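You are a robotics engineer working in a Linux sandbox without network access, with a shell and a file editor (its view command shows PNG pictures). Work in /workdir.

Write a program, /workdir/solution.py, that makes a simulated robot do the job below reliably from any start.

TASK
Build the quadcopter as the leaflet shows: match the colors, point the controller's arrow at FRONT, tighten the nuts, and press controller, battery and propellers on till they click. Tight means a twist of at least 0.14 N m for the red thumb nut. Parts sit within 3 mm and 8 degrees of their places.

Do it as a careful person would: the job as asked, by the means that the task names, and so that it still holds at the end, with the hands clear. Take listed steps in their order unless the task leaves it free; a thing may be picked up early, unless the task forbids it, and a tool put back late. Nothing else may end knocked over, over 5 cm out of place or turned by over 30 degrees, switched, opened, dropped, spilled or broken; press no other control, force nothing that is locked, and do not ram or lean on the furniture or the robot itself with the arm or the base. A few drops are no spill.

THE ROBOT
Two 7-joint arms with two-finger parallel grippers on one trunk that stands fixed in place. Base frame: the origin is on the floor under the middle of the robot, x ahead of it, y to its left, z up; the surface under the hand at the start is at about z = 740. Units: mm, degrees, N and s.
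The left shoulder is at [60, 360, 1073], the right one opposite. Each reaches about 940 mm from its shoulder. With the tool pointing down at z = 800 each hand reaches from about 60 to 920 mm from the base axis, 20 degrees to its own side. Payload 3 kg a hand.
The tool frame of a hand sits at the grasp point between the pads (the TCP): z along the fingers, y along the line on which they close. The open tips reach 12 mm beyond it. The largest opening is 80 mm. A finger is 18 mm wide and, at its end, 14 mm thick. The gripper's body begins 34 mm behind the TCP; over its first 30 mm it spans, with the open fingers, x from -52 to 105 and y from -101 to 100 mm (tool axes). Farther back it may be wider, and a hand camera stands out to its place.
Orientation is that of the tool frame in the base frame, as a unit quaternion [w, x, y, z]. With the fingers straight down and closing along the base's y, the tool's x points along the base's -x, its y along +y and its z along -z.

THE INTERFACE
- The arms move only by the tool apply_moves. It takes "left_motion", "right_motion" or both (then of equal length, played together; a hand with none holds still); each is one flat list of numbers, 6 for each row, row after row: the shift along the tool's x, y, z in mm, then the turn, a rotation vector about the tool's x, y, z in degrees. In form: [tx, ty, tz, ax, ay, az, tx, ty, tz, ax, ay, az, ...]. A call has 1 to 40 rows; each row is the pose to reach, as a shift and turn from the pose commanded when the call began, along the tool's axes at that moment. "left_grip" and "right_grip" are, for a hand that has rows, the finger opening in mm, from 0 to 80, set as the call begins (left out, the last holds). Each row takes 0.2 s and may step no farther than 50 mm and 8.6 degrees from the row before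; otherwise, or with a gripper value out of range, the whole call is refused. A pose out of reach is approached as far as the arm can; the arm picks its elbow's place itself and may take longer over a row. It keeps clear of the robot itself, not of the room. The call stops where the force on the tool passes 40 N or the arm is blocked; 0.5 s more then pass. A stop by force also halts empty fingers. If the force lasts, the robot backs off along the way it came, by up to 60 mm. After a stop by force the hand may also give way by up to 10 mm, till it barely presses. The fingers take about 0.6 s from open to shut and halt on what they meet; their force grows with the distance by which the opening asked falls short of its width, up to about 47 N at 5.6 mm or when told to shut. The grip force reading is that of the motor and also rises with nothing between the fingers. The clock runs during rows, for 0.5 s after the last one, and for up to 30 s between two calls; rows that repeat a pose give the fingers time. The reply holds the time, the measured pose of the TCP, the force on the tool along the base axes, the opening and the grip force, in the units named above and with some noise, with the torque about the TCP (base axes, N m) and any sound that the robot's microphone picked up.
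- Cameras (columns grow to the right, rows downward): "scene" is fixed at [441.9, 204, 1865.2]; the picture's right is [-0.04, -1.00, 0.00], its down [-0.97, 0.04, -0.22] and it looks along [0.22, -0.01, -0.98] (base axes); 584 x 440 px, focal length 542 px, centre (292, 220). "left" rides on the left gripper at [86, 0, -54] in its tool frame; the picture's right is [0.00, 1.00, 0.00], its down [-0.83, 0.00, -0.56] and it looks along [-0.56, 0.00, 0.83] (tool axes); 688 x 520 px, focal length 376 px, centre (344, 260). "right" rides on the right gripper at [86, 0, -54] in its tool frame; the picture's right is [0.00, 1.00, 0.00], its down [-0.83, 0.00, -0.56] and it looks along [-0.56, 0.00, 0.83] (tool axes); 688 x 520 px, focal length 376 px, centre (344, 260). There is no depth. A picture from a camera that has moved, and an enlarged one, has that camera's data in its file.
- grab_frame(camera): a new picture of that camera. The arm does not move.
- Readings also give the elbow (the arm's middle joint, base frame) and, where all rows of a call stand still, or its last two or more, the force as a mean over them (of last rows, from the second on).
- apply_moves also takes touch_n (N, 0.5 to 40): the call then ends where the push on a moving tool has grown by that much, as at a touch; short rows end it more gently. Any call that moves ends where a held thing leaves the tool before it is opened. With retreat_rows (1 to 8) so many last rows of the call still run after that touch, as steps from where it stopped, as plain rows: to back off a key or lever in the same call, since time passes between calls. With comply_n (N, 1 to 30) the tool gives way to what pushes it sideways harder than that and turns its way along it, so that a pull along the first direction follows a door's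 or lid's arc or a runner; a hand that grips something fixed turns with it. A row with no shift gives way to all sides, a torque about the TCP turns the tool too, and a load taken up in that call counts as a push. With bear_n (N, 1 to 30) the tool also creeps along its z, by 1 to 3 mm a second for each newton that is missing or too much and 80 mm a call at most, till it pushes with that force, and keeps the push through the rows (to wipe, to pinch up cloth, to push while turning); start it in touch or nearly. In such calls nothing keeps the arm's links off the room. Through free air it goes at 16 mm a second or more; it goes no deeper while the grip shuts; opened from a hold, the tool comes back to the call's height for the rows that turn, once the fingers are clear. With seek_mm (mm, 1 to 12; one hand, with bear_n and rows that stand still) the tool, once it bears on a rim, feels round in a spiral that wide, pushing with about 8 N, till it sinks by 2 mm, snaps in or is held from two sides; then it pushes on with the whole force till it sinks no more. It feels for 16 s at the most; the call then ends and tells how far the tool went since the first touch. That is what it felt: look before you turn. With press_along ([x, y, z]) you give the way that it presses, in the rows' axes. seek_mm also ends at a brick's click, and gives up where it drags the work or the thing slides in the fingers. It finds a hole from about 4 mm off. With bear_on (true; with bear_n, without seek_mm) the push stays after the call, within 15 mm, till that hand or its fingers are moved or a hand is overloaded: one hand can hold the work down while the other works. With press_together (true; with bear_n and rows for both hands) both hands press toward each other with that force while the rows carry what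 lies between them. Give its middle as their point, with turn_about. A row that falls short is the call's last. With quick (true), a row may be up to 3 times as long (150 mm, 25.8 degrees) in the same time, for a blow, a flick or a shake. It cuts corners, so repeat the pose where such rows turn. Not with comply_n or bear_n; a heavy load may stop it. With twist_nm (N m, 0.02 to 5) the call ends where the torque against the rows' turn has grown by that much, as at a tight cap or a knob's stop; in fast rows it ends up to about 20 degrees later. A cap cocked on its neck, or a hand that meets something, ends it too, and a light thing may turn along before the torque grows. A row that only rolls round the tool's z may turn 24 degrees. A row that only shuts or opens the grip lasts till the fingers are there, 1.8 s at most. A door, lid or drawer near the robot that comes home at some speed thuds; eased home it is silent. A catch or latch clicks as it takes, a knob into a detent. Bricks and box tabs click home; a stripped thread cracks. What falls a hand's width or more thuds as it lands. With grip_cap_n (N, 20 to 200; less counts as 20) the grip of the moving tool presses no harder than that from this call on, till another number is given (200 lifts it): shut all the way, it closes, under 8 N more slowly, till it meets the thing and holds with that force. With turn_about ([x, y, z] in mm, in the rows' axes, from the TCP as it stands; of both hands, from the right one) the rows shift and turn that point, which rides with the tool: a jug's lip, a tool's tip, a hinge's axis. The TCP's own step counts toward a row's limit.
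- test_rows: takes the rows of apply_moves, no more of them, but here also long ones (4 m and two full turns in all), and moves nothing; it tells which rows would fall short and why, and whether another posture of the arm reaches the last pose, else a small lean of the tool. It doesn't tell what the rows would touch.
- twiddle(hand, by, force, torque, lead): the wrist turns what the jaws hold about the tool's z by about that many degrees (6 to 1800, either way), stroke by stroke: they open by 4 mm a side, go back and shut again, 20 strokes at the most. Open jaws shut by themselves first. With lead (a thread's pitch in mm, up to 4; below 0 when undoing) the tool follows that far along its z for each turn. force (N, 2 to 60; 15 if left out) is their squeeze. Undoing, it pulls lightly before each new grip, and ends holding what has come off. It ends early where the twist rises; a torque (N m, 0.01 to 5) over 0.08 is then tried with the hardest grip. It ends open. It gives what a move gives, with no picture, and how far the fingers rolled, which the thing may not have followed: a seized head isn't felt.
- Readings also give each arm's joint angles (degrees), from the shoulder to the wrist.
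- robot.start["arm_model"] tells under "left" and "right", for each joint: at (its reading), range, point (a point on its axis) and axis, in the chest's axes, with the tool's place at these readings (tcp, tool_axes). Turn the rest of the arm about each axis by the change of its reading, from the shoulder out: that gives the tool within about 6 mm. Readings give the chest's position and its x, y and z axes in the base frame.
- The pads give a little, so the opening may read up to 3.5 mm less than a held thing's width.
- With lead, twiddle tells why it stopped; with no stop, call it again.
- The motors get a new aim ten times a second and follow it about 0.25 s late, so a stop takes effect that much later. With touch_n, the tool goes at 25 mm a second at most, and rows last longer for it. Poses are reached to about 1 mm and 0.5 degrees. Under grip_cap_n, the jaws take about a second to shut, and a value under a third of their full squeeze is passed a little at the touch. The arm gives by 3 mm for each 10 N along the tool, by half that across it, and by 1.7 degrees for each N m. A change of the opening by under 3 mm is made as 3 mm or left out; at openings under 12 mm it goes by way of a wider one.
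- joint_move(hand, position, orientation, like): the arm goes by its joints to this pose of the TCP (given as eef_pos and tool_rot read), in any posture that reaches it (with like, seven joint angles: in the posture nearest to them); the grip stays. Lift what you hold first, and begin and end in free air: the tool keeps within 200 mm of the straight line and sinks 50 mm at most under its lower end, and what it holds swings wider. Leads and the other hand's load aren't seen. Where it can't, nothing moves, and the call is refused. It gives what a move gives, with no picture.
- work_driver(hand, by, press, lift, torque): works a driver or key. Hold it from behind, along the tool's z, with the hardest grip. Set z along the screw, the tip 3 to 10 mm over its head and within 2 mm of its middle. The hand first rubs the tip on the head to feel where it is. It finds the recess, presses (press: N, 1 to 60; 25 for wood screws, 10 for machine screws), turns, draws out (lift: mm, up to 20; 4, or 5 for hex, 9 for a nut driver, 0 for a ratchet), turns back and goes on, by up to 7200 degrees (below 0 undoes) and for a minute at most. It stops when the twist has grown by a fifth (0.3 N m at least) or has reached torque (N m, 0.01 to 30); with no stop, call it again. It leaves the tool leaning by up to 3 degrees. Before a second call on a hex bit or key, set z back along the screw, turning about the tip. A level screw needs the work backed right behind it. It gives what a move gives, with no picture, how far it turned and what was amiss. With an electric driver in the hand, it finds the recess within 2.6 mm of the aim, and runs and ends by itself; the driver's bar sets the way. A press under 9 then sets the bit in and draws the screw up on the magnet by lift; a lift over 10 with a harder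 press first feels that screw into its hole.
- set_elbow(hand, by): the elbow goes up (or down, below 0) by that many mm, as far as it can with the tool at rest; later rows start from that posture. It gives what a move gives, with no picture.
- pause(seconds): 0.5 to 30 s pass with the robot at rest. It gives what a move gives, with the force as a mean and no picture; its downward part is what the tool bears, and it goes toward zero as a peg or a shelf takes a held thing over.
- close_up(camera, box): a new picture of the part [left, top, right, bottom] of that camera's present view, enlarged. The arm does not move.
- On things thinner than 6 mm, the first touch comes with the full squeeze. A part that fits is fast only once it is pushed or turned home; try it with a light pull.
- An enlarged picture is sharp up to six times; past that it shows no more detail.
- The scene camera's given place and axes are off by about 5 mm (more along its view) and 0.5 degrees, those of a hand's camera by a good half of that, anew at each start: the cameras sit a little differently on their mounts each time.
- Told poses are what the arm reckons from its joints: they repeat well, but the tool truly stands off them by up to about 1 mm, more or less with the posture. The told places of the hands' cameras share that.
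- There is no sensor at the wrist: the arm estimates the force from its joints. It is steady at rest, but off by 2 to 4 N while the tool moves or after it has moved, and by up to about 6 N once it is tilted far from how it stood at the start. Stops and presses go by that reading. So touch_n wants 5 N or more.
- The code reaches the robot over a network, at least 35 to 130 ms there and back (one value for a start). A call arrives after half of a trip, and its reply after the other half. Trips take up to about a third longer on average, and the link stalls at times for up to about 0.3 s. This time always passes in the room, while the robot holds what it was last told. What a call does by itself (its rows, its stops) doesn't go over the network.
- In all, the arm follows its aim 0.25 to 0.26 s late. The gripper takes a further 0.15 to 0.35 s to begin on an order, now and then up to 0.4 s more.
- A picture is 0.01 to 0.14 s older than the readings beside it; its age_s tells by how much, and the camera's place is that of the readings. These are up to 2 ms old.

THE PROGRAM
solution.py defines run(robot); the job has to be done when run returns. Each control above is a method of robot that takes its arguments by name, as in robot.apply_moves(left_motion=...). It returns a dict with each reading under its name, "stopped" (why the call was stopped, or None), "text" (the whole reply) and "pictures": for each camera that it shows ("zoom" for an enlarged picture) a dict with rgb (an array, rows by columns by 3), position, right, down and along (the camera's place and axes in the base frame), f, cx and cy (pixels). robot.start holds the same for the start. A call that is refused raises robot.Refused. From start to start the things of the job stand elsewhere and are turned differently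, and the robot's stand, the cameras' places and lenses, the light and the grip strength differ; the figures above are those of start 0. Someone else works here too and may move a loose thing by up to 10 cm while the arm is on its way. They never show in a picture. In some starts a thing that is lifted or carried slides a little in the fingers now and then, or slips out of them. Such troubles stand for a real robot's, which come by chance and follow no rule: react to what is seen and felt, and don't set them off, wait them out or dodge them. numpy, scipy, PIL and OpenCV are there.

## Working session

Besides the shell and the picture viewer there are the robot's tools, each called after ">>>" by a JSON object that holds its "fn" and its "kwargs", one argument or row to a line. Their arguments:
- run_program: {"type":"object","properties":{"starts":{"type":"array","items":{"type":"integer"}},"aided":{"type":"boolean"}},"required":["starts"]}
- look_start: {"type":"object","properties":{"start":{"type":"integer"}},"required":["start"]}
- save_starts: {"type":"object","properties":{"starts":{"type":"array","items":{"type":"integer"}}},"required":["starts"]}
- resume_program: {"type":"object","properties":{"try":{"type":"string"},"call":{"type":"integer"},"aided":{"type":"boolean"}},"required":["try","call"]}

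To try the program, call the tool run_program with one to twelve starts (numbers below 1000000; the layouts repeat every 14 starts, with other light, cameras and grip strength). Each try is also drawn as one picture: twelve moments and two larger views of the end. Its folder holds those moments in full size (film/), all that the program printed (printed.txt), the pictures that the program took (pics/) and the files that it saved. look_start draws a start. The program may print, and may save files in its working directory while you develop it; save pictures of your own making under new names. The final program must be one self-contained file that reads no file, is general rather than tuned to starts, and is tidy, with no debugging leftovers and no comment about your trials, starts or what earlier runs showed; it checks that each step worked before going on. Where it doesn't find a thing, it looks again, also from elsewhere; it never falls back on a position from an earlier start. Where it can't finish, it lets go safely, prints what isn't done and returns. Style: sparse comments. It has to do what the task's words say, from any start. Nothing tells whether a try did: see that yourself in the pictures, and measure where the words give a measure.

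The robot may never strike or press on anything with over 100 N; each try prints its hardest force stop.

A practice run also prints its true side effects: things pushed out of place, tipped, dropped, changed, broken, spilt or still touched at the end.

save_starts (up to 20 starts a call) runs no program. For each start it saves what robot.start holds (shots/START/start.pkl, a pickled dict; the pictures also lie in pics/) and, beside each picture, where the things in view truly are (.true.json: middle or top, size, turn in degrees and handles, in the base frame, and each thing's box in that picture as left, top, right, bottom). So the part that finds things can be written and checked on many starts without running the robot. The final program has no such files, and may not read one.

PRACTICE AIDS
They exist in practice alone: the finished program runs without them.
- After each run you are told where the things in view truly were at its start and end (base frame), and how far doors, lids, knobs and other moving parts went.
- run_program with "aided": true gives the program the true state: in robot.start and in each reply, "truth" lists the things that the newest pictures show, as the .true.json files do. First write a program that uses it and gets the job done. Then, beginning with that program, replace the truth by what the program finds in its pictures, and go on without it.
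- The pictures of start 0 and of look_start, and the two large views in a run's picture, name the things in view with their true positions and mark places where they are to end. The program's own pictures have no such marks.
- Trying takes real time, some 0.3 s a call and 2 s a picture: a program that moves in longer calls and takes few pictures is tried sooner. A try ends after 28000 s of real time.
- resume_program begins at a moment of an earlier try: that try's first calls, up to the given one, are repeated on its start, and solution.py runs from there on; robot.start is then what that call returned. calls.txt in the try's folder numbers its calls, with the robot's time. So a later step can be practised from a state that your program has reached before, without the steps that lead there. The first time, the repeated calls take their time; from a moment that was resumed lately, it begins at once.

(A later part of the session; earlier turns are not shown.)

```bash
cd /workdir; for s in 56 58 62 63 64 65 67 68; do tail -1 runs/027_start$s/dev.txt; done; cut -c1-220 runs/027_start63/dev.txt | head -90
```

```text
[1071 1792s 4377 c181] END mem 423
[941 1556s 3930 c156] END mem 426
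[1393 2359s 5173 c246] END mem 430
[697 1224s 1685 c231] END mem 411
[1096 1715s 4414 c173] END mem 423
[1909 3513s 6327 c892] END mem 427
[923 1314s 1742 c167] END mem 423
[1169 1974s 4604 c247] END mem 432
[28 28s 37 c1] mount left [-0.9 -0.8 -1.2 -0.1 -0.  -0. ] 0.94
[28 28s 37 c1] mount right [-0.2  0.2  5.5  0.1 -0.1 -0.2] 0.9
[28 28s 158 c39] survey [('orange a', 0.73, 98), ('orange p', 0.8, 90)] []
[36 74s 193 c41] examine plate [664. -97. 773.] [(array([665., -97., 773.]), 0.93, 0)]
[37 77s 196 c41] site 3.0 0.4 [640. -16.]
[41 84s 204 c43]   pick plate 0.85 [-0.1 -0.1 -0.3 -0.  -0.  -0. ]
[44 90s 208 c43]   grip 15.4 15.8 [ 0.  -0.2 -0.2  0.2  0.  -0.1]
[46 92s 211 c43]   holds 0.85 [-0.1 -0.3 -0.1  0.2 -0.2 -0. ]
[50 95s 218 c43]   holds 0.85 [ 0.  0. -0.  0. -0.  0.]
[52 99s 222 c43]   put 0.7 [ 0.2 -1.7  1.1] 0
[61 110s 235 c45] examine plate [641. -16. 772.] [(array([641., -15., 773.]), 0.95, 0)]
[62 114s 238 c45] site 0.4 0.4 [640. -16.]
[62 114s 251 c57] plan blue arm left 0.5 True [776. 258. 777.] 0 17.8 tilts 0 0
[66 133s 266 c57]   pick blue arm 0.79 [ 0.5 -0.4 -0.1 -0.   0.  -0.1]
[69 140s 271 c57]   grip 17.4 17.8 [-0.3  0.9 -0.2  0.1  0.1 -0.1]
[71 141s 276 c57]   holds 0.76 [ 0.8 -0.5  0.4  0.1 -0.4 -0.5]
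[76 149s 286 c57]    said ['left hand out of reach, approached as far as the arm can: row 1']
[78 149s 289 c58]   reg [0.9] [0.74] [-0.2  0.6  0.1  0.   0.  -0.2]
[78 149s 289 c58]   hold [-0.   0.2 -0.1  0.1  0.1  0.1]
[82 151s 295 c58]   reg [0.91, 0.87] [0.72, 0.69] [ 0.1 -0.2  0.   0.  -0.   0. ]
[82 151s 295 c58]   hold [-0.3 -0.1 -0.1 -0.4  0.2  0.1]
[86 158s 303 c58]   in [ 0.64 -0.48 -0.36 -0.07 -0.07  0.22] [0.  0.4 1.4]
[90 161s 309 c58]   reg [0.87, 0.89] [0.72, 0.84] [ 0.4  0.  -0.5 -0.   0.   0. ]
[90 161s 309 c58]   check 0.79 [ 0.5  0.2 -0.4] 0.4
[91 163s 311 c58] plan orange arm left 0.3 True [778. 316. 777.] 0 17.8 tilts 0 0
[95 167s 317 c59]   pick orange arm 0.75 [ 0.6 -0.1  0.1 -0.   0.   0.1]
[98 173s 324 c59]   grip 17.1 17.8 [ 0.3  0.5 -0.1 -0.1  0.1  0. ]
[100 175s 328 c59]   holds 0.68 [ 0.4 -0.3  0.2 -0.1 -0.3 -0.3]
[104 179s 341 c59] follow [-76.  -58.    0.3   0.1  -0.1 -47.7] 0.57
[104 179s 341 c59]   reg [0.83] [0.06] [-76.3 -58.    0.4   0.1  -0.  -47. ]
[104 179s 341 c59] TROUBLE the orange arm has shifted in the fingers
[109 188s 357 c60]    said ['stopped in row 2 (left hand): the force on the tool passed its limit at 44 N (the readings are from after the stop); the commanded pose is now the mea']
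[141 246s 424 c61]   reg [0.84, 0.83] [] [-0.4 -0.3  0.1  0.   0.   0.1]
[141 246s 452 c87] survey [('orange a', 0.71, 97), ('orange p', 0.73, 89), ('blue arm', 0.71, 97), ('orange a', 0.75, 96)] []
[142 274s 493 c105] plan orange arm left 11.6 False [777. 239. 761.] 96 27.6 tilts 7 8
[151 312s 522 c105]   pick orange arm 0.68 [-0.   0.3  0.   0.5  0.2  0.3]
[154 318s 527 c105]   grip 26.7 27.6 [-0.6 -0.3 -0.4  0.   0.1 -0.1]
[156 319s 530 c105]   holds 0.73 [ 0.1  0.6  0.7  1.3 -0.1  0.2]
[160 323s 537 c106]   holds 0.82 [-0.   0.1 -0.   0.1  0.   0.1]
[162 327s 541 c106]   put 0.9 [1.7 1.5 0.1] 97
[171 338s 555 c107] examine orange arm [647.  24. 753.] [(array([645.,  24., 753.]), 0.76, 96)]
[172 341s 573 c123] plan orange arm right 7.2 False [645.  24. 753.] 96 27.6 tilts 29 68
[180 370s 595 c123]   pick orange arm 0.68 [ 0.9 -0.2 -0.2  0.9 -0.5  0.2]
[183 376s 599 c123]   grip 26.7 27.6 [ 0.5 -0.1 -0.3  0.   0.4 -0.2]
[185 377s 603 c123]   holds 0.6 [ 0.2 -0.3 -0.3 -0.2  0.3 -0.4]
[191 393s 626 c123]   holds 0.72 [ 0.1 -0.3 -0.1 -0.4 -0.2 -0. ]
[193 396s 630 c123]   put 0.5 [-3.  -3.1  2.8] 14
[202 412s 646 c125] examine orange arm [ 646. -610.  759.] [(array([ 646., -611.,  760.]), 0.68, 14)]
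[203 415s 648 c125] plan orange arm right 0.3 True [ 646. -611.  760.] 14 17.8 tilts 7 7
[206 421s 654 c125]    said ['left hand out of reach, approached as far as the arm can: row 1']
[208 421s 655 c125]   pick orange arm 0.76 [ 0.7 -0.1 -0.8  0.1  0.2  0. ]
[211 427s 660 c125]   grip 17.1 17.8 [-0.2 -0.5  0.3 -0.4 -0.   0.2]
[213 428s 663 c125]   holds 0.84 [ 0.  -0.1 -0.2  0.  -0.3  0.4]
[219 440s 680 c126]   reg [0.86] [0.82] [-0.1  0.7 -1.  -0.1  0.2  0. ]
[219 440s 680 c126]   hold [-0.1 -0.1 -0.  -0.   0.  -0.1]
[223 442s 685 c126]   reg [0.88, 0.84] [0.78, 0.58] [ 0.3 -0.2 -0.2 -0.2 -0.2  0. ]
[223 442s 685 c126]   hold [-0.1 -0.1 -0.2 -0.1  0.1  0. ]
[227 449s 694 c126]   in [-0.08  0.37 -0.36 -0.05  0.07  0.13] [-0.6 -3.1  2.5]
[231 452s 699 c127]   reg [0.88, 0.83] [0.78, 0.73] [ 0.3 -0.3  0.   0.1 -0.   0.5]
[231 452s 699 c127]   check 0.76 [ 0.5  0.2 -0.2] 0.6
[232 453s 712 c137] plan blue arm left 11.8 False [818. 145. 760.] 97 7.8 tilts 12 13
[239 476s 730 c138]   pick blue arm 0.91 [-0.  -0.3  0.6  0.3 -0.  -0.7]
[242 482s 736 c138]   grip 7.5 7.8 [ 0.6  0.1 -0.2  0.1  0.1  0.1]
[244 484s 739 c138]   holds 0.84 [-1.7  0.5 -0.1  0.   0.1  1.2]
[248 495s 757 c138]    said ['left hand out of reach, approached as far as the arm can: row 1']
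[250 495s 758 c138]   holds 0.89 [ 1.3 -0.5 -0.2  0.1  0.2 -0.4]
[252 499s 764 c138]   put 1.1 [-1.5  1.6  2.1] 97
[261 512s 777 c139] examine blue arm [607. 447. 753.] [(array([607., 448., 753.]), 0.77, 97)]
[262 514s 794 c150] plan blue arm left 7.5 False [607. 448. 753.] 97 27.6 tilts 30 68
[266 532s 808 c150]   pick blue arm 0.68 [-0.2 -0.5 -1.6 -1.2  0.1 -0.2]
[269 538s 813 c150]   grip 26.7 27.6 [-0.   0.1 -0.  -0.   0.1  0.1]
[271 539s 816 c150]   holds 0.58 [-0.3  1.8 -0.3  3.3  0.2  0.5]
[272 540s 818 c150]    said ['left hand out of reach, approached as far as the arm can: row 1']
[277 551s 833 c150]   holds 0.7 [ 0.2 -0.7  0.1 -0.9 -0.2 -0.1]
[279 554s 837 c150]   put 0.7 [ 3.1  3.  -0.8] 14
[289 573s 855 c152] examine blue arm [607. 447. 759.] [(array([608., 448., 759.]), 0.76, 14)]
[290 576s 857 c152] plan blue arm left 0.7 True [608. 448. 759.] 14 17.8 tilts 14 0
[294 586s 865 c152]    said ['left hand out of reach, approached as far as the arm can: row 1']
[296 586s 866 c152]   pick blue arm 0.77 [ 0.2 -0.   0.1  0.1  0.2  0. ]
[299 593s 872 c152]   grip 17.1 17.8 [-0.2 -0.3 -0.1  0.   0.  -0.1]
[301 594s 875 c152]   holds 0.7 [ 0.5 -0.1  0.1  0.1 -0.4  0.1]
[307 608s 893 c152]    said ['left hand out of reach, approached as far as the arm can: row 1']
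[309 608s 895 c152]   reg [0.82] [0.69] [-0.8 -1.1  1.2  0.1  0.1 -0. ]
[309 608s 895 c152]   hold [-0.1 -0.1 -0.   0.   0.1 -0. ]
[312 611s 900 c152]    said ['left hand out of reach, approached as far as the arm can: row 1']
[314 611s 902 c153]   reg [0.88, 0.86] [0.53, 0.81] [-0.   0.2  0.   0.1 -0.1  0. ]
[314 611s 902 c153]   hold [-0.5  0.  -0.3  0.5  0.3 -0.2]
[318 618s 913 c153]   in [-0.85 -0.11 -0.24 -0.12 -0.06 -0.38] [ 0.3 -0.1  2.1]
[322 621s 918 c153]   reg [0.84, 0.86] [0.69, 0.76] [ 0.3 -0.3  0.4 -0.1 -0.1  0.4]
[322 621s 918 c153]   check 0.73 [ 0.  -0.  -2.2] 6.7
```

View /workdir/runs/027_start58/film.png

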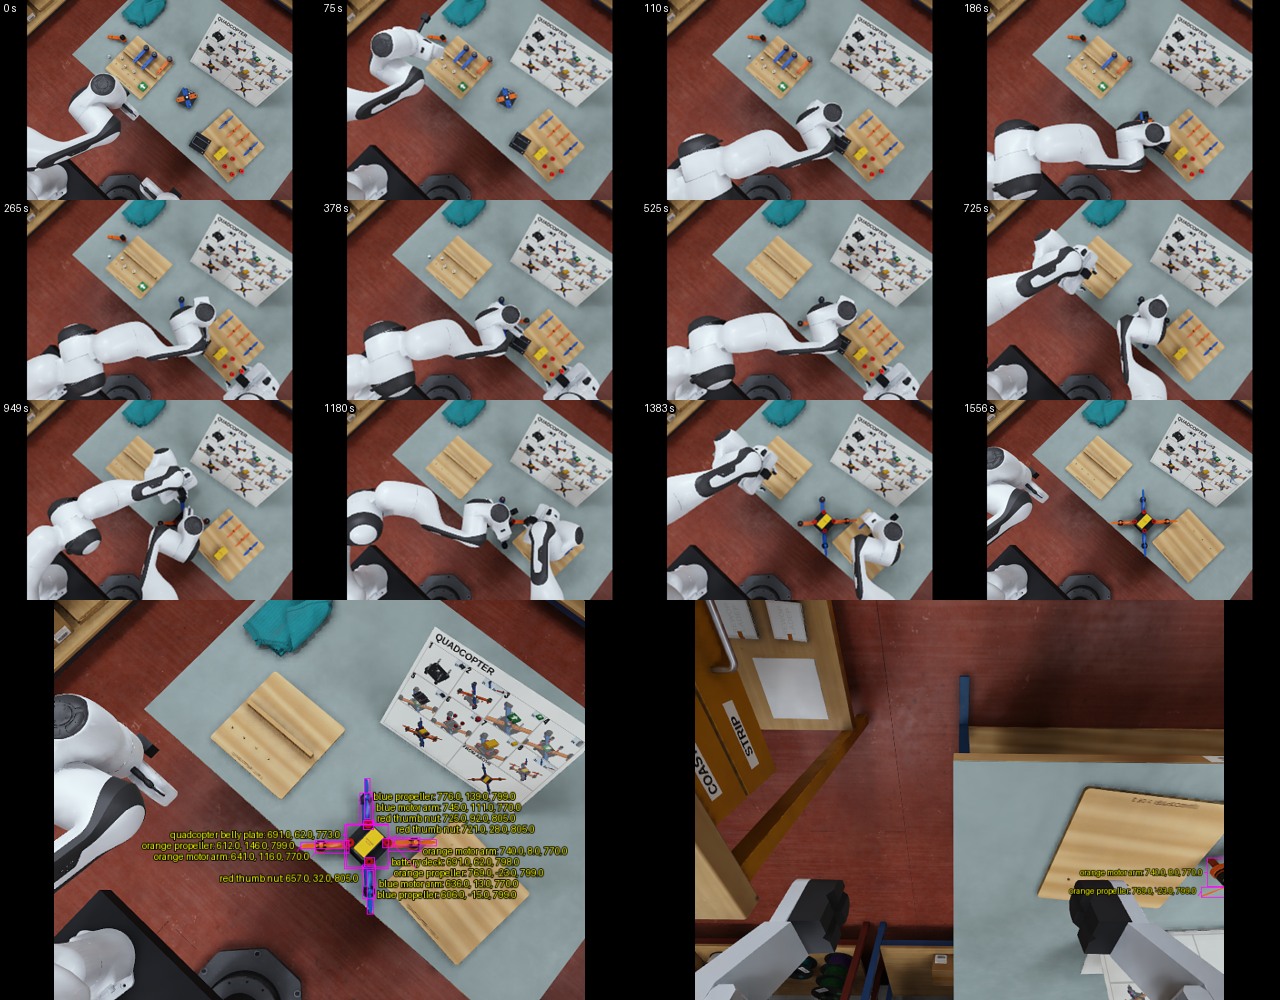

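```bash
cd /workdir && cut -c1-220 runs/027_start63/dev.txt | sed -n 90,130p; sed -n 100,112p runs/027_start63/trace.txt | cut -c1-260; ls runs/027_start63/*.jpg | tr '\n' ' ' | sed 's#runs/027_start63/##g'
```

```text
[322 621s 918 c153]   check 0.73 [ 0.  -0.  -2.2] 6.7
[322 621s 918 c153] TROUBLE the blue arm is not seated
[351 649s 950 c154]   reg [0.79, 0.75] [] [ 1.6  0.4 -0.1 -0.1 -0.1 -0. ]
[351 649s 957 c160] survey [('orange a', 0.72, 97), ('orange p', 0.79, 91), ('blue arm', 0.6, 6)] []
[359 671s 976 c162] examine blue arm [491. -72. 768.] [(array([491., -71., 768.]), 0.67, 7)]
[360 675s 979 c162] plan blue arm left 1.1 True [491. -71. 768.] 7 17.8 tilts 1 7
[367 686s 988 c162]   pick blue arm 0.63 [ 1.1 -0.4  0.4 -0.  -0.3 -0.1]
[370 691s 993 c162]   grip 17.1 17.8 [-0.2  0.3  0.3  0.  -0.2 -0.2]
[372 693s 996 c163]   holds 0.58 [-0.5 -1.  -0.1 -0.4  0.2 -0.5]
[378 701s 1013 c163] follow [-17.4 -26.5  -0.2  -0.1  -0.  -11. ] 0.14
[378 701s 1013 c163] TROUBLE the frame is not where it was
[383 705s 1020 c163]   holds 0.57 [ 0.4  0.6 -0.   0.2 -0.3  0.4]
[386 710s 1030 c163]   put 11.5 [ 0.8 -0.2 -2.5] 7
[407 735s 1055 c164]    said ['left hand out of reach, approached as far as the arm can: row 1']
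[417 741s 1066 c165]   reg [0.75, 0.69] [] [ 3.2 -3.7  0.1 -0.1 -0.1 -5.8]
[417 741s 1072 c168] survey [('orange a', 0.72, 97), ('orange p', 0.77, 90)] []
[418 746s 1075 c168] plan blue arm right 1.1 True [489. -72. 775.] 7 17.8 tilts 1 7
[422 750s 1079 c168]   pick blue arm 0.74 [ 0.  -0.9  0.5 -0.7 -1.1  0.3]
[425 756s 1085 c168]   grip 17.4 17.8 [ 0.2 -0.1 -0.3  0.3 -0.  -0. ]
[427 758s 1089 c168]   holds 0.54 [-1.  -0.5  0.2  0.4  0.7 -0.6]
[434 768s 1110 c169] follow [  4.1 -50.9   0.3  -0.    0.  -12. ] 0.18
[434 768s 1110 c169] TROUBLE the frame is not where it was
[442 778s 1129 c169]   holds 0.61 [ 0.2  0.1  0.2 -0.  -0.3  0.3]
[445 784s 1140 c169]   put 2.9 [ 0.5 -1.7 -1.1] 7
[480 849s 1200 c171]   reg [0.79, 0.77] [] [-0.5 -0.6 -0.4 -0.   0.1  0.3]
[480 849s 1220 c190] survey [('orange a', 0.69, 97), ('orange p', 0.77, 90)] []
[481 870s 1234 c190] plan blue arm left 1.9 True [492. -72. 775.] 8 17.8 tilts 16 7
[488 895s 1252 c191]    said ['left hand out of reach, approached as far as the arm can: row 1']
[490 895s 1253 c191]   pick blue arm 0.59 [-0.8 -1.6 -2.2 -2.2  2.8 -0.1]
[493 901s 1258 c191]   grip 17.1 17.8 [ 0.  -0.5 -0.4 -0.1  0.6  0.2]
[495 902s 1262 c191]   holds 0.64 [ 4.1 -0.1 -1.3  0.1 -3.8  0. ]
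[501 910s 1278 c191] follow [ 15.1 -15.4  -0.3  -0.   -0.    2.6] 0.08
[501 910s 1278 c191] TROUBLE the frame is not where it was
[506 914s 1285 c192]   holds 0.58 [ 0.  -0.   0.2 -0.1 -0.1 -0. ]
[508 919s 1294 c192]   put 0.6 [ 0.3  1.1 -3. ] 8
[539 949s 1330 c193] follow [-7.3  8.9  0.3  0.1  0.  16.3] 0.78
[539 949s 1330 c194]   reg [0.78, 0.71] [] [-7.3  9.   0.4  0.1  0.1 16.6]
[539 949s 1333 c197] survey [('orange a', 0.73, 97), ('orange p', 0.78, 90)] []
[540 955s 1337 c197] plan blue arm right 1.4 True [495. -74. 774.] 7 17.8 tilts 7 0
[544 959s 1341 c197]   pick blue arm 0.6 [-1.5 -1.4 -2.  -0.4  3.3  0.1]
[547 964s 1347 c197]   grip 17.1 17.8 [ 0.2 -0.4 -0.8 -0.  -0.1  0.2]
100 174.8 grab_frame {'camera': 'left'}
101 174.8 test_rows {'left_motion': '17rows'}
102 179.3 apply_moves {'left_motion': '18rows'} -> [692.5, -66.6, 866.5] yaw -44.9 lean [0.2 0.2] w 17.4 F [0.7, 0.7, 1.1] q [32, 53, 3, 67, -3, 60, -10] 
103 179.3 test_rows {'left_motion': '1rows'}
104 179.3 grab_frame {'camera': 'left'}
105 181.2 pause {'seconds': 0.5}
106 181.2 test_rows {'left_motion': '17rows'}
107 185.5 apply_moves {'left_motion': '18rows'} -> [780.3, 316.3, 847.0] yaw -2.4 lean [ 0.1 -0.1] w 17.4 F [-7.2, 0.2, 29.4] q [9, 46, -7, 83, 6, 51, -2] 
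108 186.6 pause {'seconds': 0.5}
109 187.7 apply_moves {'left_motion': '25rows', 'touch_n': 7.0} -> [782.2, 316.7, 845.6] yaw -2.4 lean [ 0.1 -0.2] w 17.4 F [1.2, -0.6, -1.4] q [9, 46, -7, 83, 6, 51, -2] stopped in row 2 (left hand): the force on the tool passed its limit at 44 N (the reading
110 188.9 apply_moves {'left_motion': '25rows', 'touch_n': 7.0} -> [781.9, 316.2, 845.6] yaw -2.4 lean [ 0.1 -0.2] w 17.4 F [2.0, 0.1, -0.5] q [9, 46, -7, 83, 6, 51, -2] stopped in row 3 (left hand): the force on the tool changed by as much as was asked; the c
111 190.3 apply_moves {'left_motion': '1rows', 'left_grip': 28.4} -> [781.2, 315.5, 845.7] yaw -2.4 lean [ 0.1 -0.2] w 28.4 F [2.1, 0.2, -0.9] q [9, 46, -7, 83, 6, 50, -2] 
112 191.9 apply_moves {'left_motion': '5rows'} -> [780.7, 315.6, 900.1] yaw -2.4 lean [ 0.1 -0.2] w 28.4 F [0.5, -0.3, -1.1] q [9, 41, -7, 83, 5, 55, -2] 
s0028_survey.jpg s0036_exam.jpg s0041_pick.jpg s0046_holds.jpg s0050_holds.jpg s0061_exam.jpg s0066_pick.jpg s0071_holds.jpg s0078_reg.jpg s0082_reg.jpg s0090_reg.jpg s0095_pick.jpg s0100_holds.jpg s0104_reg.jpg s0141_reg.jpg s0141_survey.jpg s0151_pick.jpg s0156_holds.jpg s0160_holds.jpg s0171_exam.jpg s0180_pick.jpg s0185_holds.jpg s0191_holds.jpg s0202_exam.jpg s0208_pick.jpg s0213_holds.jpg s0219_reg.jpg s0223_reg.jpg s0231_reg.jpg s0239_pick.jpg s0244_holds.jpg s0250_holds.jpg s0261_exam.jpg s0266_pick.jpg s0271_holds.jpg s0277_holds.jpg s0289_exam.jpg s0296_pick.jpg s0301_holds.jpg s0309_reg.jpg s0314_reg.jpg s0322_reg.jpg s0351_reg.jpg s0351_survey.jpg s0359_exam.jpg s0367_pick.jpg s0372_holds.jpg s0378_lost.jpg s0383_holds.jpg s0417_reg.jpg s0417_survey.jpg s0422_pick.jpg s0427_holds.jpg s0434_lost.jpg s0442_holds.jpg s0480_reg.jpg s0480_survey.jpg s0490_pick.jpg s0495_holds.jpg s0501_lost.jpg s0506_holds.jpg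 s0539_reg.jpg s0539_survey.jpg s0544_pick.jpg s0549_holds.jpg s0556_lost.jpg s0562_holds.jpg s0596_reg.jpg s0596_survey.jpg s0604_pick.jpg s0609_holds.jpg s0616_lost.jpg s0621_holds.jpg s0656_reg.jpg s0656_survey.jpg s0662_pick.jpg s0667_holds.jpg s0675_lost.jpg s0681_holds.jpg 
```

```bash
cd /workdir && cat src/e_detect.py
```

```text
def find_mount(views, width):
    """The camera's pose in the tool frame, from views of its own fingers."""
    for view in views:
        view.T, view.blockers = NOMINAL_MOUNT, []
    fingers = Body(finger_lines(width), np.eye(4))
    freedom = Freedom([3, 3, 6, 0.25, 0.25, 0.25], [(view, NOMINAL_MOUNT) for view in views])
    for reach in (12, 3):
        contours = fit([fingers], views, [freedom], reach=reach)
    return views[0].T, agreement(contours)


def find_tint(views):
    """Gains that turn the commonest pale colour, the table's, into grey."""
    rgb = np.concatenate([cv2.blur(view.rgb, (3, 3))[::3, ::3].reshape(-1, 3) for view in views])
    rgb = rgb[rgb.min(1) > 60]
    chroma = np.log(rgb[:, 1:2] / rgb)
    middle = np.zeros(3)
    for radius in (0.3, 0.2, 0.1, 0.06, 0.04):
        middle = np.median(chroma[np.abs(chroma - middle).max(1) < radius], axis=0)
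    return np.exp(middle)


def loosen(body, shift, lean, yaw=None, rise=None):
    """The freedom of a body about its middle, in base axes."""
    return Freedom([shift, shift, shift if rise is None else rise, lean, lean, lean if yaw is None else yaw],
                   [(body, pose(body.middle))])


def nearest(views, P, count=3):
    """Views from different places that show a point largest."""
    shown = [v for v in views if v.pick(~v.blocked, P)]
    shown.sort(key=lambda v: np.linalg.norm(P - v.eye) ** 2 / v.f * (3 - 2 * v.inside(v.project(P), 40)))
    return [v for i, v in enumerate(shown) if all(np.linalg.norm(v.eye - w.eye) > 10 for w in shown[:i])][:count]


def showing(normal, colour, sight):
    """How well surfaces show their colours: steep sides lie in shade or, if of metal, mirror the ground."""
    return np.maximum((normal * sight).sum(-1), 0) * ramp(normal[..., 2], np.where(colour == METAL, 0.5, -0.5), 0.7)


class Finder:
    """Finds parts as patches of their colours in several views, leaving out what is known already."""

    def __init__(self, views, table, known):
        self.views, self.table, self.known = views, table, []
        self.taken = {view: view.blocked.copy() for view in views}
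        self.rng = np.random.default_rng(0)
        for body in known:
            self.accept(body)

    def accept(self, body):
        self.known.append(body)
        for view in self.views:
            self.taken[view] |= view.cover([(body.shape, body.T)], 2)

    def seeds(self, kind):
        """Views with the pixels of patches that may be such a part, the nearest first."""
        area = np.sum(kind.shape.skin[2] == kind.colour) * 10
        least, most = {DECK: (1000, 20000), SPACER: (40, 800)}.get(kind, (0.04 * area, 1.5 * area))
        seeds = []
        for view in self.views:
            mask = (view.map(kind.colour) > 0.5) & ~self.taken[view]
            if kind.colour == METAL:
                mask = cv2.morphologyEx(mask.astype(np.uint8), cv2.MORPH_OPEN, view.square(4.5))
            labels, _ = ndimage.label(mask)
            for i, box in enumerate(ndimage.find_objects(labels)):
                uv = np.argwhere(labels[box] == i + 1)[:, ::-1] + [box[1].start, box[0].start]
                P = view.ground(uv.mean(0), self.table.z + 15)
                far = np.linalg.norm(P - view.eye) / view.f
                compact = np.ptp(uv, axis=0).max() * far < 2 * np.ptp(kind.shape.corners, axis=0).max()
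                if least < len(uv) * far ** 2 < most and compact and self.table.depth(P) > (0 if kind is SPACER else -40):
                    seeds.append((far * (2 - view.inside(uv, 3).all()), view, uv, P))
        return [seed[1:] for seed in sorted(seeds, key=lambda seed: seed[0])]

    def gain(self, view, colour):
        like = view.map(colour) if colour == METAL else cv2.dilate(view.map(colour), view.square(1.5))
        return cv2.GaussianBlur(np.where(self.taken[view], -0.05, like - 0.4).astype(np.float32), (0, 0), 1)

    def scorer(self, skin, views):
        """A function that tells how much of the right colours poses cover."""
        P, normal, colour = (a[:220] for a in skin)
        colours, layer = np.unique(np.where(np.isin(colour, (BLACK, GREY, HOLE)), METAL, colour), return_inverse=True)
        gains = [np.array([self.gain(view, c) for c in colours]) for view in views]

        def score(R, t):
            points, normals, total = P @ R.transpose(0, 2, 1) + t[:, None], normal @ R.transpose(0, 2, 1), 0
            for view, gain in zip(views, gains):
                uv = view.project(points)
                i = np.clip(np.rint(uv), 0, view.size - 1).astype(int)
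                facing = showing(normals, colour, unit(view.eye - t)[:, None])
                total += (gain[layer, i[..., 1], i[..., 0]] * facing * view.inside(uv)).mean(1) / len(views)
            low = points[..., 2].min(1) - self.table.z
            return total - 0.003 * np.maximum(-2 - low, 0) - 0.0003 * np.maximum(low - 12, 0)
        return score

    def guesses(self, kind, view, uv, views):
        """The best poses of different attitudes for a patch."""
        rng, score, n = self.rng, self.scorer(kind.shape.skin, views), 1500
        rest = rng.integers(len(kind.rests), size=n)
        R = Rotation.from_rotvec(rng.uniform(0, 2 * np.pi, (n, 1)) * Z).as_matrix() @ np.array(kind.rests)[rest]
        P, _, colour = kind.shape.skin
        P = P[(colour == kind.colour) | (kind.colour == METAL)]
        anchor = np.where(rng.random((n, 1)) < 0.5, P[rng.integers(len(P), size=n)], P.mean(0))
        pixel = np.where(np.all(anchor == P.mean(0), 1)[:, None], uv.mean(0), uv[rng.integers(len(uv), size=n)])
        anchor = np.einsum("nij,nj->ni", R, anchor)
        z = self.table.z + rng.choice([0, 8, 24], n, p=[0.45, 0.45, 0.1]) - (R[:, 2] @ kind.shape.corners.T).min(1)
        t = view.ground(pixel, (z + anchor[:, 2])[:, None]) - anchor
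        first, found = score(R, t), []
        stride = min(5, np.ptp(kind.shape.corners, axis=0).max() / 6)
        for due in [*range(len(kind.rests)), 0, 1, 1, -1]:
            k = (first + 0.5 * (rest == due)).argmax()
            group = np.flatnonzero(alike(kind, R, R[k]) & ((rest == 0) == (rest[k] == 0)) & (first > -1))
            if not len(group):
                break
            top = group[np.argsort(-first[group])[:8]]
            first[group] = -1
            Rk, tk, lean = R[top], t[top], np.radians(kind.wobble) * (rest[k] > 0)
            for spread in (1, 0.8, 0.6, 0.4, 0.3, 0.2):
                i = rng.integers(len(Rk), size=100)
                spin = Rotation.from_rotvec(rng.normal(size=(100, 3)) * spread * [lean, lean, 0.15]).as_matrix()
                arm = Rk[i] @ P.mean(0)
                shift = rng.normal(size=(100, 3)) * spread * stride + arm - np.einsum("nij,nj->ni", spin, arm)
                Rk, tk = np.r_[Rk, spin @ Rk[i]], np.r_[tk, tk[i] + shift]
                value = score(Rk, tk)
                top = np.argsort(-value)[:8]
                Rk, tk = Rk[top], tk[top]
            found.append((value.max(), 0.65 if rest[k] > 1 else 0.5, pose(tk[0], Rk[0])))
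        best = max(value for value, *_ in found)
        return [T for value, share, T in found if value > max(0.015, share * best)]

    def near(self, body):
        return [b for b in self.known if np.linalg.norm(b.middle - body.middle) < 130]

    def find(self, kind, count):
        found, doubtful, tried = [], [], []
        for view, uv, P in self.seeds(kind) if count else []:
            if self.taken[view][uv[:, 1], uv[:, 0]].mean() > 0.5 or sum(n for Q, n in tried if np.linalg.norm(P - Q) < 25) > 1:
                continue
            views = nearest(self.views, P)
            bodies = [Body(kind.shape, T, kind) for T in (self.guesses(kind, view, uv, views) if views else [])]
            if bodies:
                best = max(bodies, key=lambda b: refine(b, views, self.near(b), self.table))
                best = best_turn(best, views, self.near(best), self.table)
                note('   ', kind.name, best.middle.round(), [(round(tilt(b.T)), round(float(b.quality), 2)) for b in bodies + [best]])
                if best.quality > SURE[kind is SPACER]:
                    found.append(best)
                    self.accept(best)
                else:
                    doubtful.append(best)
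                    tried.append((P, 1 + (best.quality < 0.15)))
            if len(found) == count:
                break
        for body in sorted(doubtful, key=lambda b: -b.quality):
            apart = not any(b.shape.encloses(apply(inverse(b.T), body.cloud[::4]), 1).mean() > 0.15 for b in self.near(body))
            if len(found) < count and body.quality > LIKELY[kind is SPACER] and apart:
                found.append(body)
                self.accept(body)
        return found

    def follow(self, bodies):
        """The shift and turn on the table that brings a group of bodies onto their colours."""
        centre = pose(bodies[0].T[:3, 3])
        skins = [(apply(inverse(centre) @ b.T, b.shape.skin[0]), b.shape.skin[1] @ b.T[:3, :3].T, b.shape.skin[2]) for b in bodies]
        P, normal, colour = map(np.concatenate, zip(*skins))
        chance = np.where(colour < WHITE, 1, 0.2) * (normal[:, 2] > -0.5)
        i = self.rng.choice(len(P), 220, p=chance / chance.sum())
        score, best = self.scorer((P[i], normal[i], colour[i]), self.views), np.zeros((1, 3))
        for spread, n in [(1, 5000), (0.3, 1000), (0.1, 500), (0.04, 300), (0.02, 300)]:
            D = np.r_[best, best[self.rng.integers(len(best), size=n)] + spread * self.rng.uniform(-1, 1, (n, 3)) * [120, 120, 45]]
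            R = Rotation.from_rotvec(np.radians(D[:, 2:]) * Z).as_matrix()
            best = D[np.argsort(-score(R, centre[:3, 3] + D * [1, 1, 0]))[:10]]
        return centre @ flat(*best[0, :2], 0, best[0, 2]) @ inverse(centre)


def alike(kind, R, R0):
    """Whether orientations are much the same for this kind of part."""
    up, ahead = R[:, :, 2] @ R0[:, 2], R[:, :, 0] @ R0[:, 0]
    up, ahead = np.abs(up) if kind is SPACER else up, np.abs(ahead) if kind.period == 180 else ahead
    return (up > 0.85) & ((ahead > 0.85) | (kind.period < 90))


def best_turn(body, views, others, table):
    """Square parts look much alike after quarter turns, and a nut in any attitude: the turn that fits best."""
    choices = [(body.shape, a) for a in {CONTROLLER: (90, 180, 270), DECK: (90,), PLATE: (180,)}.get(body.kind, ())]
    if body.kind is PLATE:
        mirrored = plate_shape(*body.shape.patches[::-1])
        choices += [(mirrored, 90), (mirrored, 270)]
    twins = [Body(shape, body.T @ flat(yaw=a), body.kind) for shape, a in choices]
    if body.kind is NUT and body.quality < SURE[0]:
        twins = [Body(body.shape, pose(body.middle, turn(Z, a) @ R) @ pose(-body.shape.middle), NUT)
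                 for R in NUT.rests[1:3] for a in range(0, 360, 30)]
    for twin in twins:
        refine(twin, views, others, table, 4)
    return max([body] + twins, key=lambda b: b.quality + 0.2 * colour_match(b, views, others, [WHITE]))


SURE, LIKELY = (0.62, 0.72), (0.42, 0.55)


def refine(body, views, others, table, reach=6.0):
    """Fits a loose part as it rests on the table or a board, and rates the fit."""
    upright, resting = tilt(body.T) < 0.5, False
    places = [view.T for view in views]
    for share in (1, 0.35):
        shift, lean = share * reach / 2, share * reach * 1.3
        if share < 1:
            gap = table.gap(body)
            sight = unit(np.mean([view.eye for view in views], axis=0) - body.middle)
            resting = abs(gap) < 5 + 5 * upright
            body.T = shifted(body.T, -gap * resting * sight / max(sight[2], 0.5))
        freedoms = [loosen(body, shift, 0.05 if upright else lean * body.kind.wobble / 6, lean, 0.4 if resting else shift)]
        freedoms += [Freedom([0.5, 0.5, 0, 0, 0, 0], [(view, view.T)]) for view in views[1:] if share < 1]
        contours = fit([body], views, freedoms, others, max(reach * share, 2.1))
    match = colour_match(body, views, others, [METAL] if body.kind is SPACER else range(ORANGE, BLACK))
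    body.quality = agreement(contours) * np.sqrt(match) + 0.05 * upright - 0.05 * (not resting)
    if body.kind is SPACER and not upright:
        gleam = [np.percentile(view.pick(view.rgb[..., 2], body.cloud), 95) for view in views]
        body.quality += 0.3 * ramp(np.mean(gleam), 160, 200) - 0.15
    for view, T in zip(views, places):
        view.T = T
    return body.quality


def colour_match(body, views, others, colours):
    """The share of a body's visible coloured surface that shows its colour."""
    P, normal, colour = (a[np.isin(body.shape.skin[2], colours)][:400] for a in body.shape.skin)
    P, normal = apply(body.T, P), normal @ body.T[:3, :3].T
    scene, match, total = [(b.shape, b.T) for b in [body] + others], 1e-6, 1e-6
    for view in views:
        rays, span = unit(P - view.eye), np.linalg.norm(P - view.eye, axis=1)
        seen = view.inside(view.project(P)) & (cast(view.eye, rays, scene + view.blockers)[0] > span - 0.5)
        weight = seen * showing(normal, colour, -rays)
        for c in set(colour[seen]):
            match += view.pick(view.map(c), P) @ (weight * (colour == c))
            total += weight[colour == c].sum()
    return match / total


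class Table:
    """The table's outline, the boards on it and the heights of whatever else stands there."""

    CELL, ORIGIN, CELLS = 3.0, np.array([400.0, -840.0]), (260, 600)

    def __init__(self, views, z):
        self.z = z
        self.xy = (self.ORIGIN + self.CELL * grid(*map(np.arange, self.CELLS))).reshape(*self.CELLS, 2)
        bare, wood = self.votes(views, TABLE, 0) > 0.4, self.votes(views, WOOD, 8) > 0.5
        labels, _ = ndimage.label(ndimage.binary_opening(bare, np.ones((5, 5))))
        sizes = np.bincount(labels.ravel())
        hull = cv2.convexHull(np.argwhere((labels > 0) & (sizes[labels] > 4000))[:, ::-1].astype(np.int32))
        top = cv2.fillConvexPoly(np.zeros(self.CELLS, np.uint8), hull, 1) > 0
        self.inset = (ndimage.distance_transform_edt(top) - ndimage.distance_transform_edt(~top)) * self.CELL
        self.boards = []
        labels, _ = ndimage.label(ndimage.binary_closing(ndimage.binary_opening(wood & top, np.ones((3, 3))), np.ones((9, 9))))
        for i in np.flatnonzero(np.bincount(labels.ravel())[1:] > 3000) + 1:
            centre, _, yaw = cv2.minAreaRect(self.xy[labels == i].astype(np.float32))
            self.boards.append(self.board(views, flat(*centre, z, wrap(yaw, 90))))
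        self.heights = np.full(self.CELLS, z)

    def votes(self, views, colour, height):
        P = np.dstack([self.xy, np.full(self.CELLS, self.z + height)])
        seen = sum(v.pick(~v.blocked, P) * 1.0 for v in views)
        return sum(v.pick(v.map(colour) * ~v.blocked, P) for v in views) / np.maximum(seen, 1)

    @staticmethod
    def board(views, T):
        board = Body(board_shape(True), T)
        views = nearest(views, T[:3, 3])
        for reach in (8, 3):
            contours = fit([board], views, [loosen(board, reach / 2, 0.1, reach / 4, 0.5)], reach=reach)
        rail = np.concatenate([c.agree[c.P[:, 2] > T[2, 3] + 28] for c in contours])
        board.shape = board_shape(rail.mean() > 0.65)
        return board

    def calibrate(self, views):
        """Finds the table's height and the cameras' small turns on their mounts from the boards' edges."""
        hands = {view.hand: Freedom([0.3] * 6, [(v, v.tool) for v in views if v.hand is view.hand]) for view in views}
        level = Freedom([0, 0, 3, 0, 0, 0], [(board, np.eye(4)) for board in self.boards])
        for reach in (5, 2) * bool(self.boards):
            fit(self.boards, views, [level, *hands.values()] + [loosen(b, 2, 0.02, 0.5, 0.1) for b in self.boards], reach=reach)
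            self.z = np.mean([board.T[2, 3] for board in self.boards])
        for hand, freedom in hands.items():
            hand.mount = twist(freedom.total) @ hand.mount

    def chart(self, views, parts):
        """Whatever is neither table, board nor part counts as a steep hill, as far as no view looks past it."""
        known = [(body.shape, body.T) for body in parts + self.boards]
        P = np.dstack([self.xy, np.full(self.CELLS, self.z)])
        plain = [(np.ptp(np.log(cv2.GaussianBlur(v.rgb, (0, 0), 2) + 10), axis=2) < 0.055) & ~v.blocked for v in views]
        untold = [~(view.cover(known, 6) | view.blocked) for view in views]
        seen = sum(view.pick(mask, P) * 1.0 for view, mask in zip(views, untold))
        bare = sum(view.pick(mask & grey, P) * 1.0 for view, mask, grey in zip(views, untold, plain))
        hidden = ~np.any([view.inside(view.project(P)) for view in views], axis=0) & (self.xy[..., 0] > 900)
        odd = ndimage.binary_opening((self.inset > 6) & (bare < 0.4 * seen) | hidden, np.ones((4, 4)))
        odd = ndimage.binary_closing(np.pad(odd, 9, "edge"), np.ones((9, 9)))[9:-9, 9:-9]
        hill = np.minimum(3 * self.CELL * ndimage.distance_transform_edt(odd), 260)
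        for height in range(250, 0, -10):
            clear = sum(view.pick(grey, P[odd] + height * Z) * 1 for view, grey in zip(views, plain)) > 1
            hill[odd] = np.where(clear, np.minimum(hill[odd], height), hill[odd])
        self.heights = self.z + ndimage.grey_closing(hill, 5)

    def floor(self, P, grow=0.0):
        """The height of the table or the board under points."""
        height = np.full(P.shape[:-1], self.z)
        for board in self.boards:
            height[np.abs(apply(inverse(board.T), P)[..., :2]).max(-1) < 129.4 + grow] = self.z + 8
        return height

    def gap(self, body):
        """How far a body floats over the table and the boards."""
        P = body.cloud
        return min((P[:, 2] - self.floor(P, -2)).min(), (P[:, 2] - self.floor(P, 2)).min(), key=abs)

    def cell(self, P):
        i = np.clip(np.rint((P[..., :2] - self.ORIGIN) / self.CELL), 0, np.subtract(self.CELLS, 1)).astype(int)
        return i[..., 0], i[..., 1]

    def depth(self, P):
        """How far points lie inside the table's outline."""
        return self.inset[self.cell(P)]
```

```bash
cd /workdir && R=runs/027_start63; python3 mont.py v/a.png 2 0.9 $R/s0100_holds.jpg $R/s0104_reg.jpg $R/s0322_reg.jpg $R/s0378_lost.jpg 2>&1; cat mont.py
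```

```text
import sys,cv2,numpy as np
def mont(files,out,cols=3,scale=1.0):
    ims=[cv2.imread(f) if isinstance(f,str) else f for f in files]
    ims=[cv2.resize(i,None,fx=scale,fy=scale,interpolation=cv2.INTER_AREA if scale<1 else cv2.INTER_CUBIC) for i in ims]
    h=max(i.shape[0] for i in ims);w=max(i.shape[1] for i in ims)
    rows=(len(ims)+cols-1)//cols
    M=np.zeros((rows*h,cols*w,3),np.uint8)
    for k,i in enumerate(ims):
        r,c=divmod(k,cols);M[r*h:r*h+i.shape[0],c*w:c*w+i.shape[1]]=i
    cv2.imwrite(out,M)
if __name__=='__main__':
    mont(sys.argv[4:],sys.argv[1],int(sys.argv[2]),float(sys.argv[3]))
```

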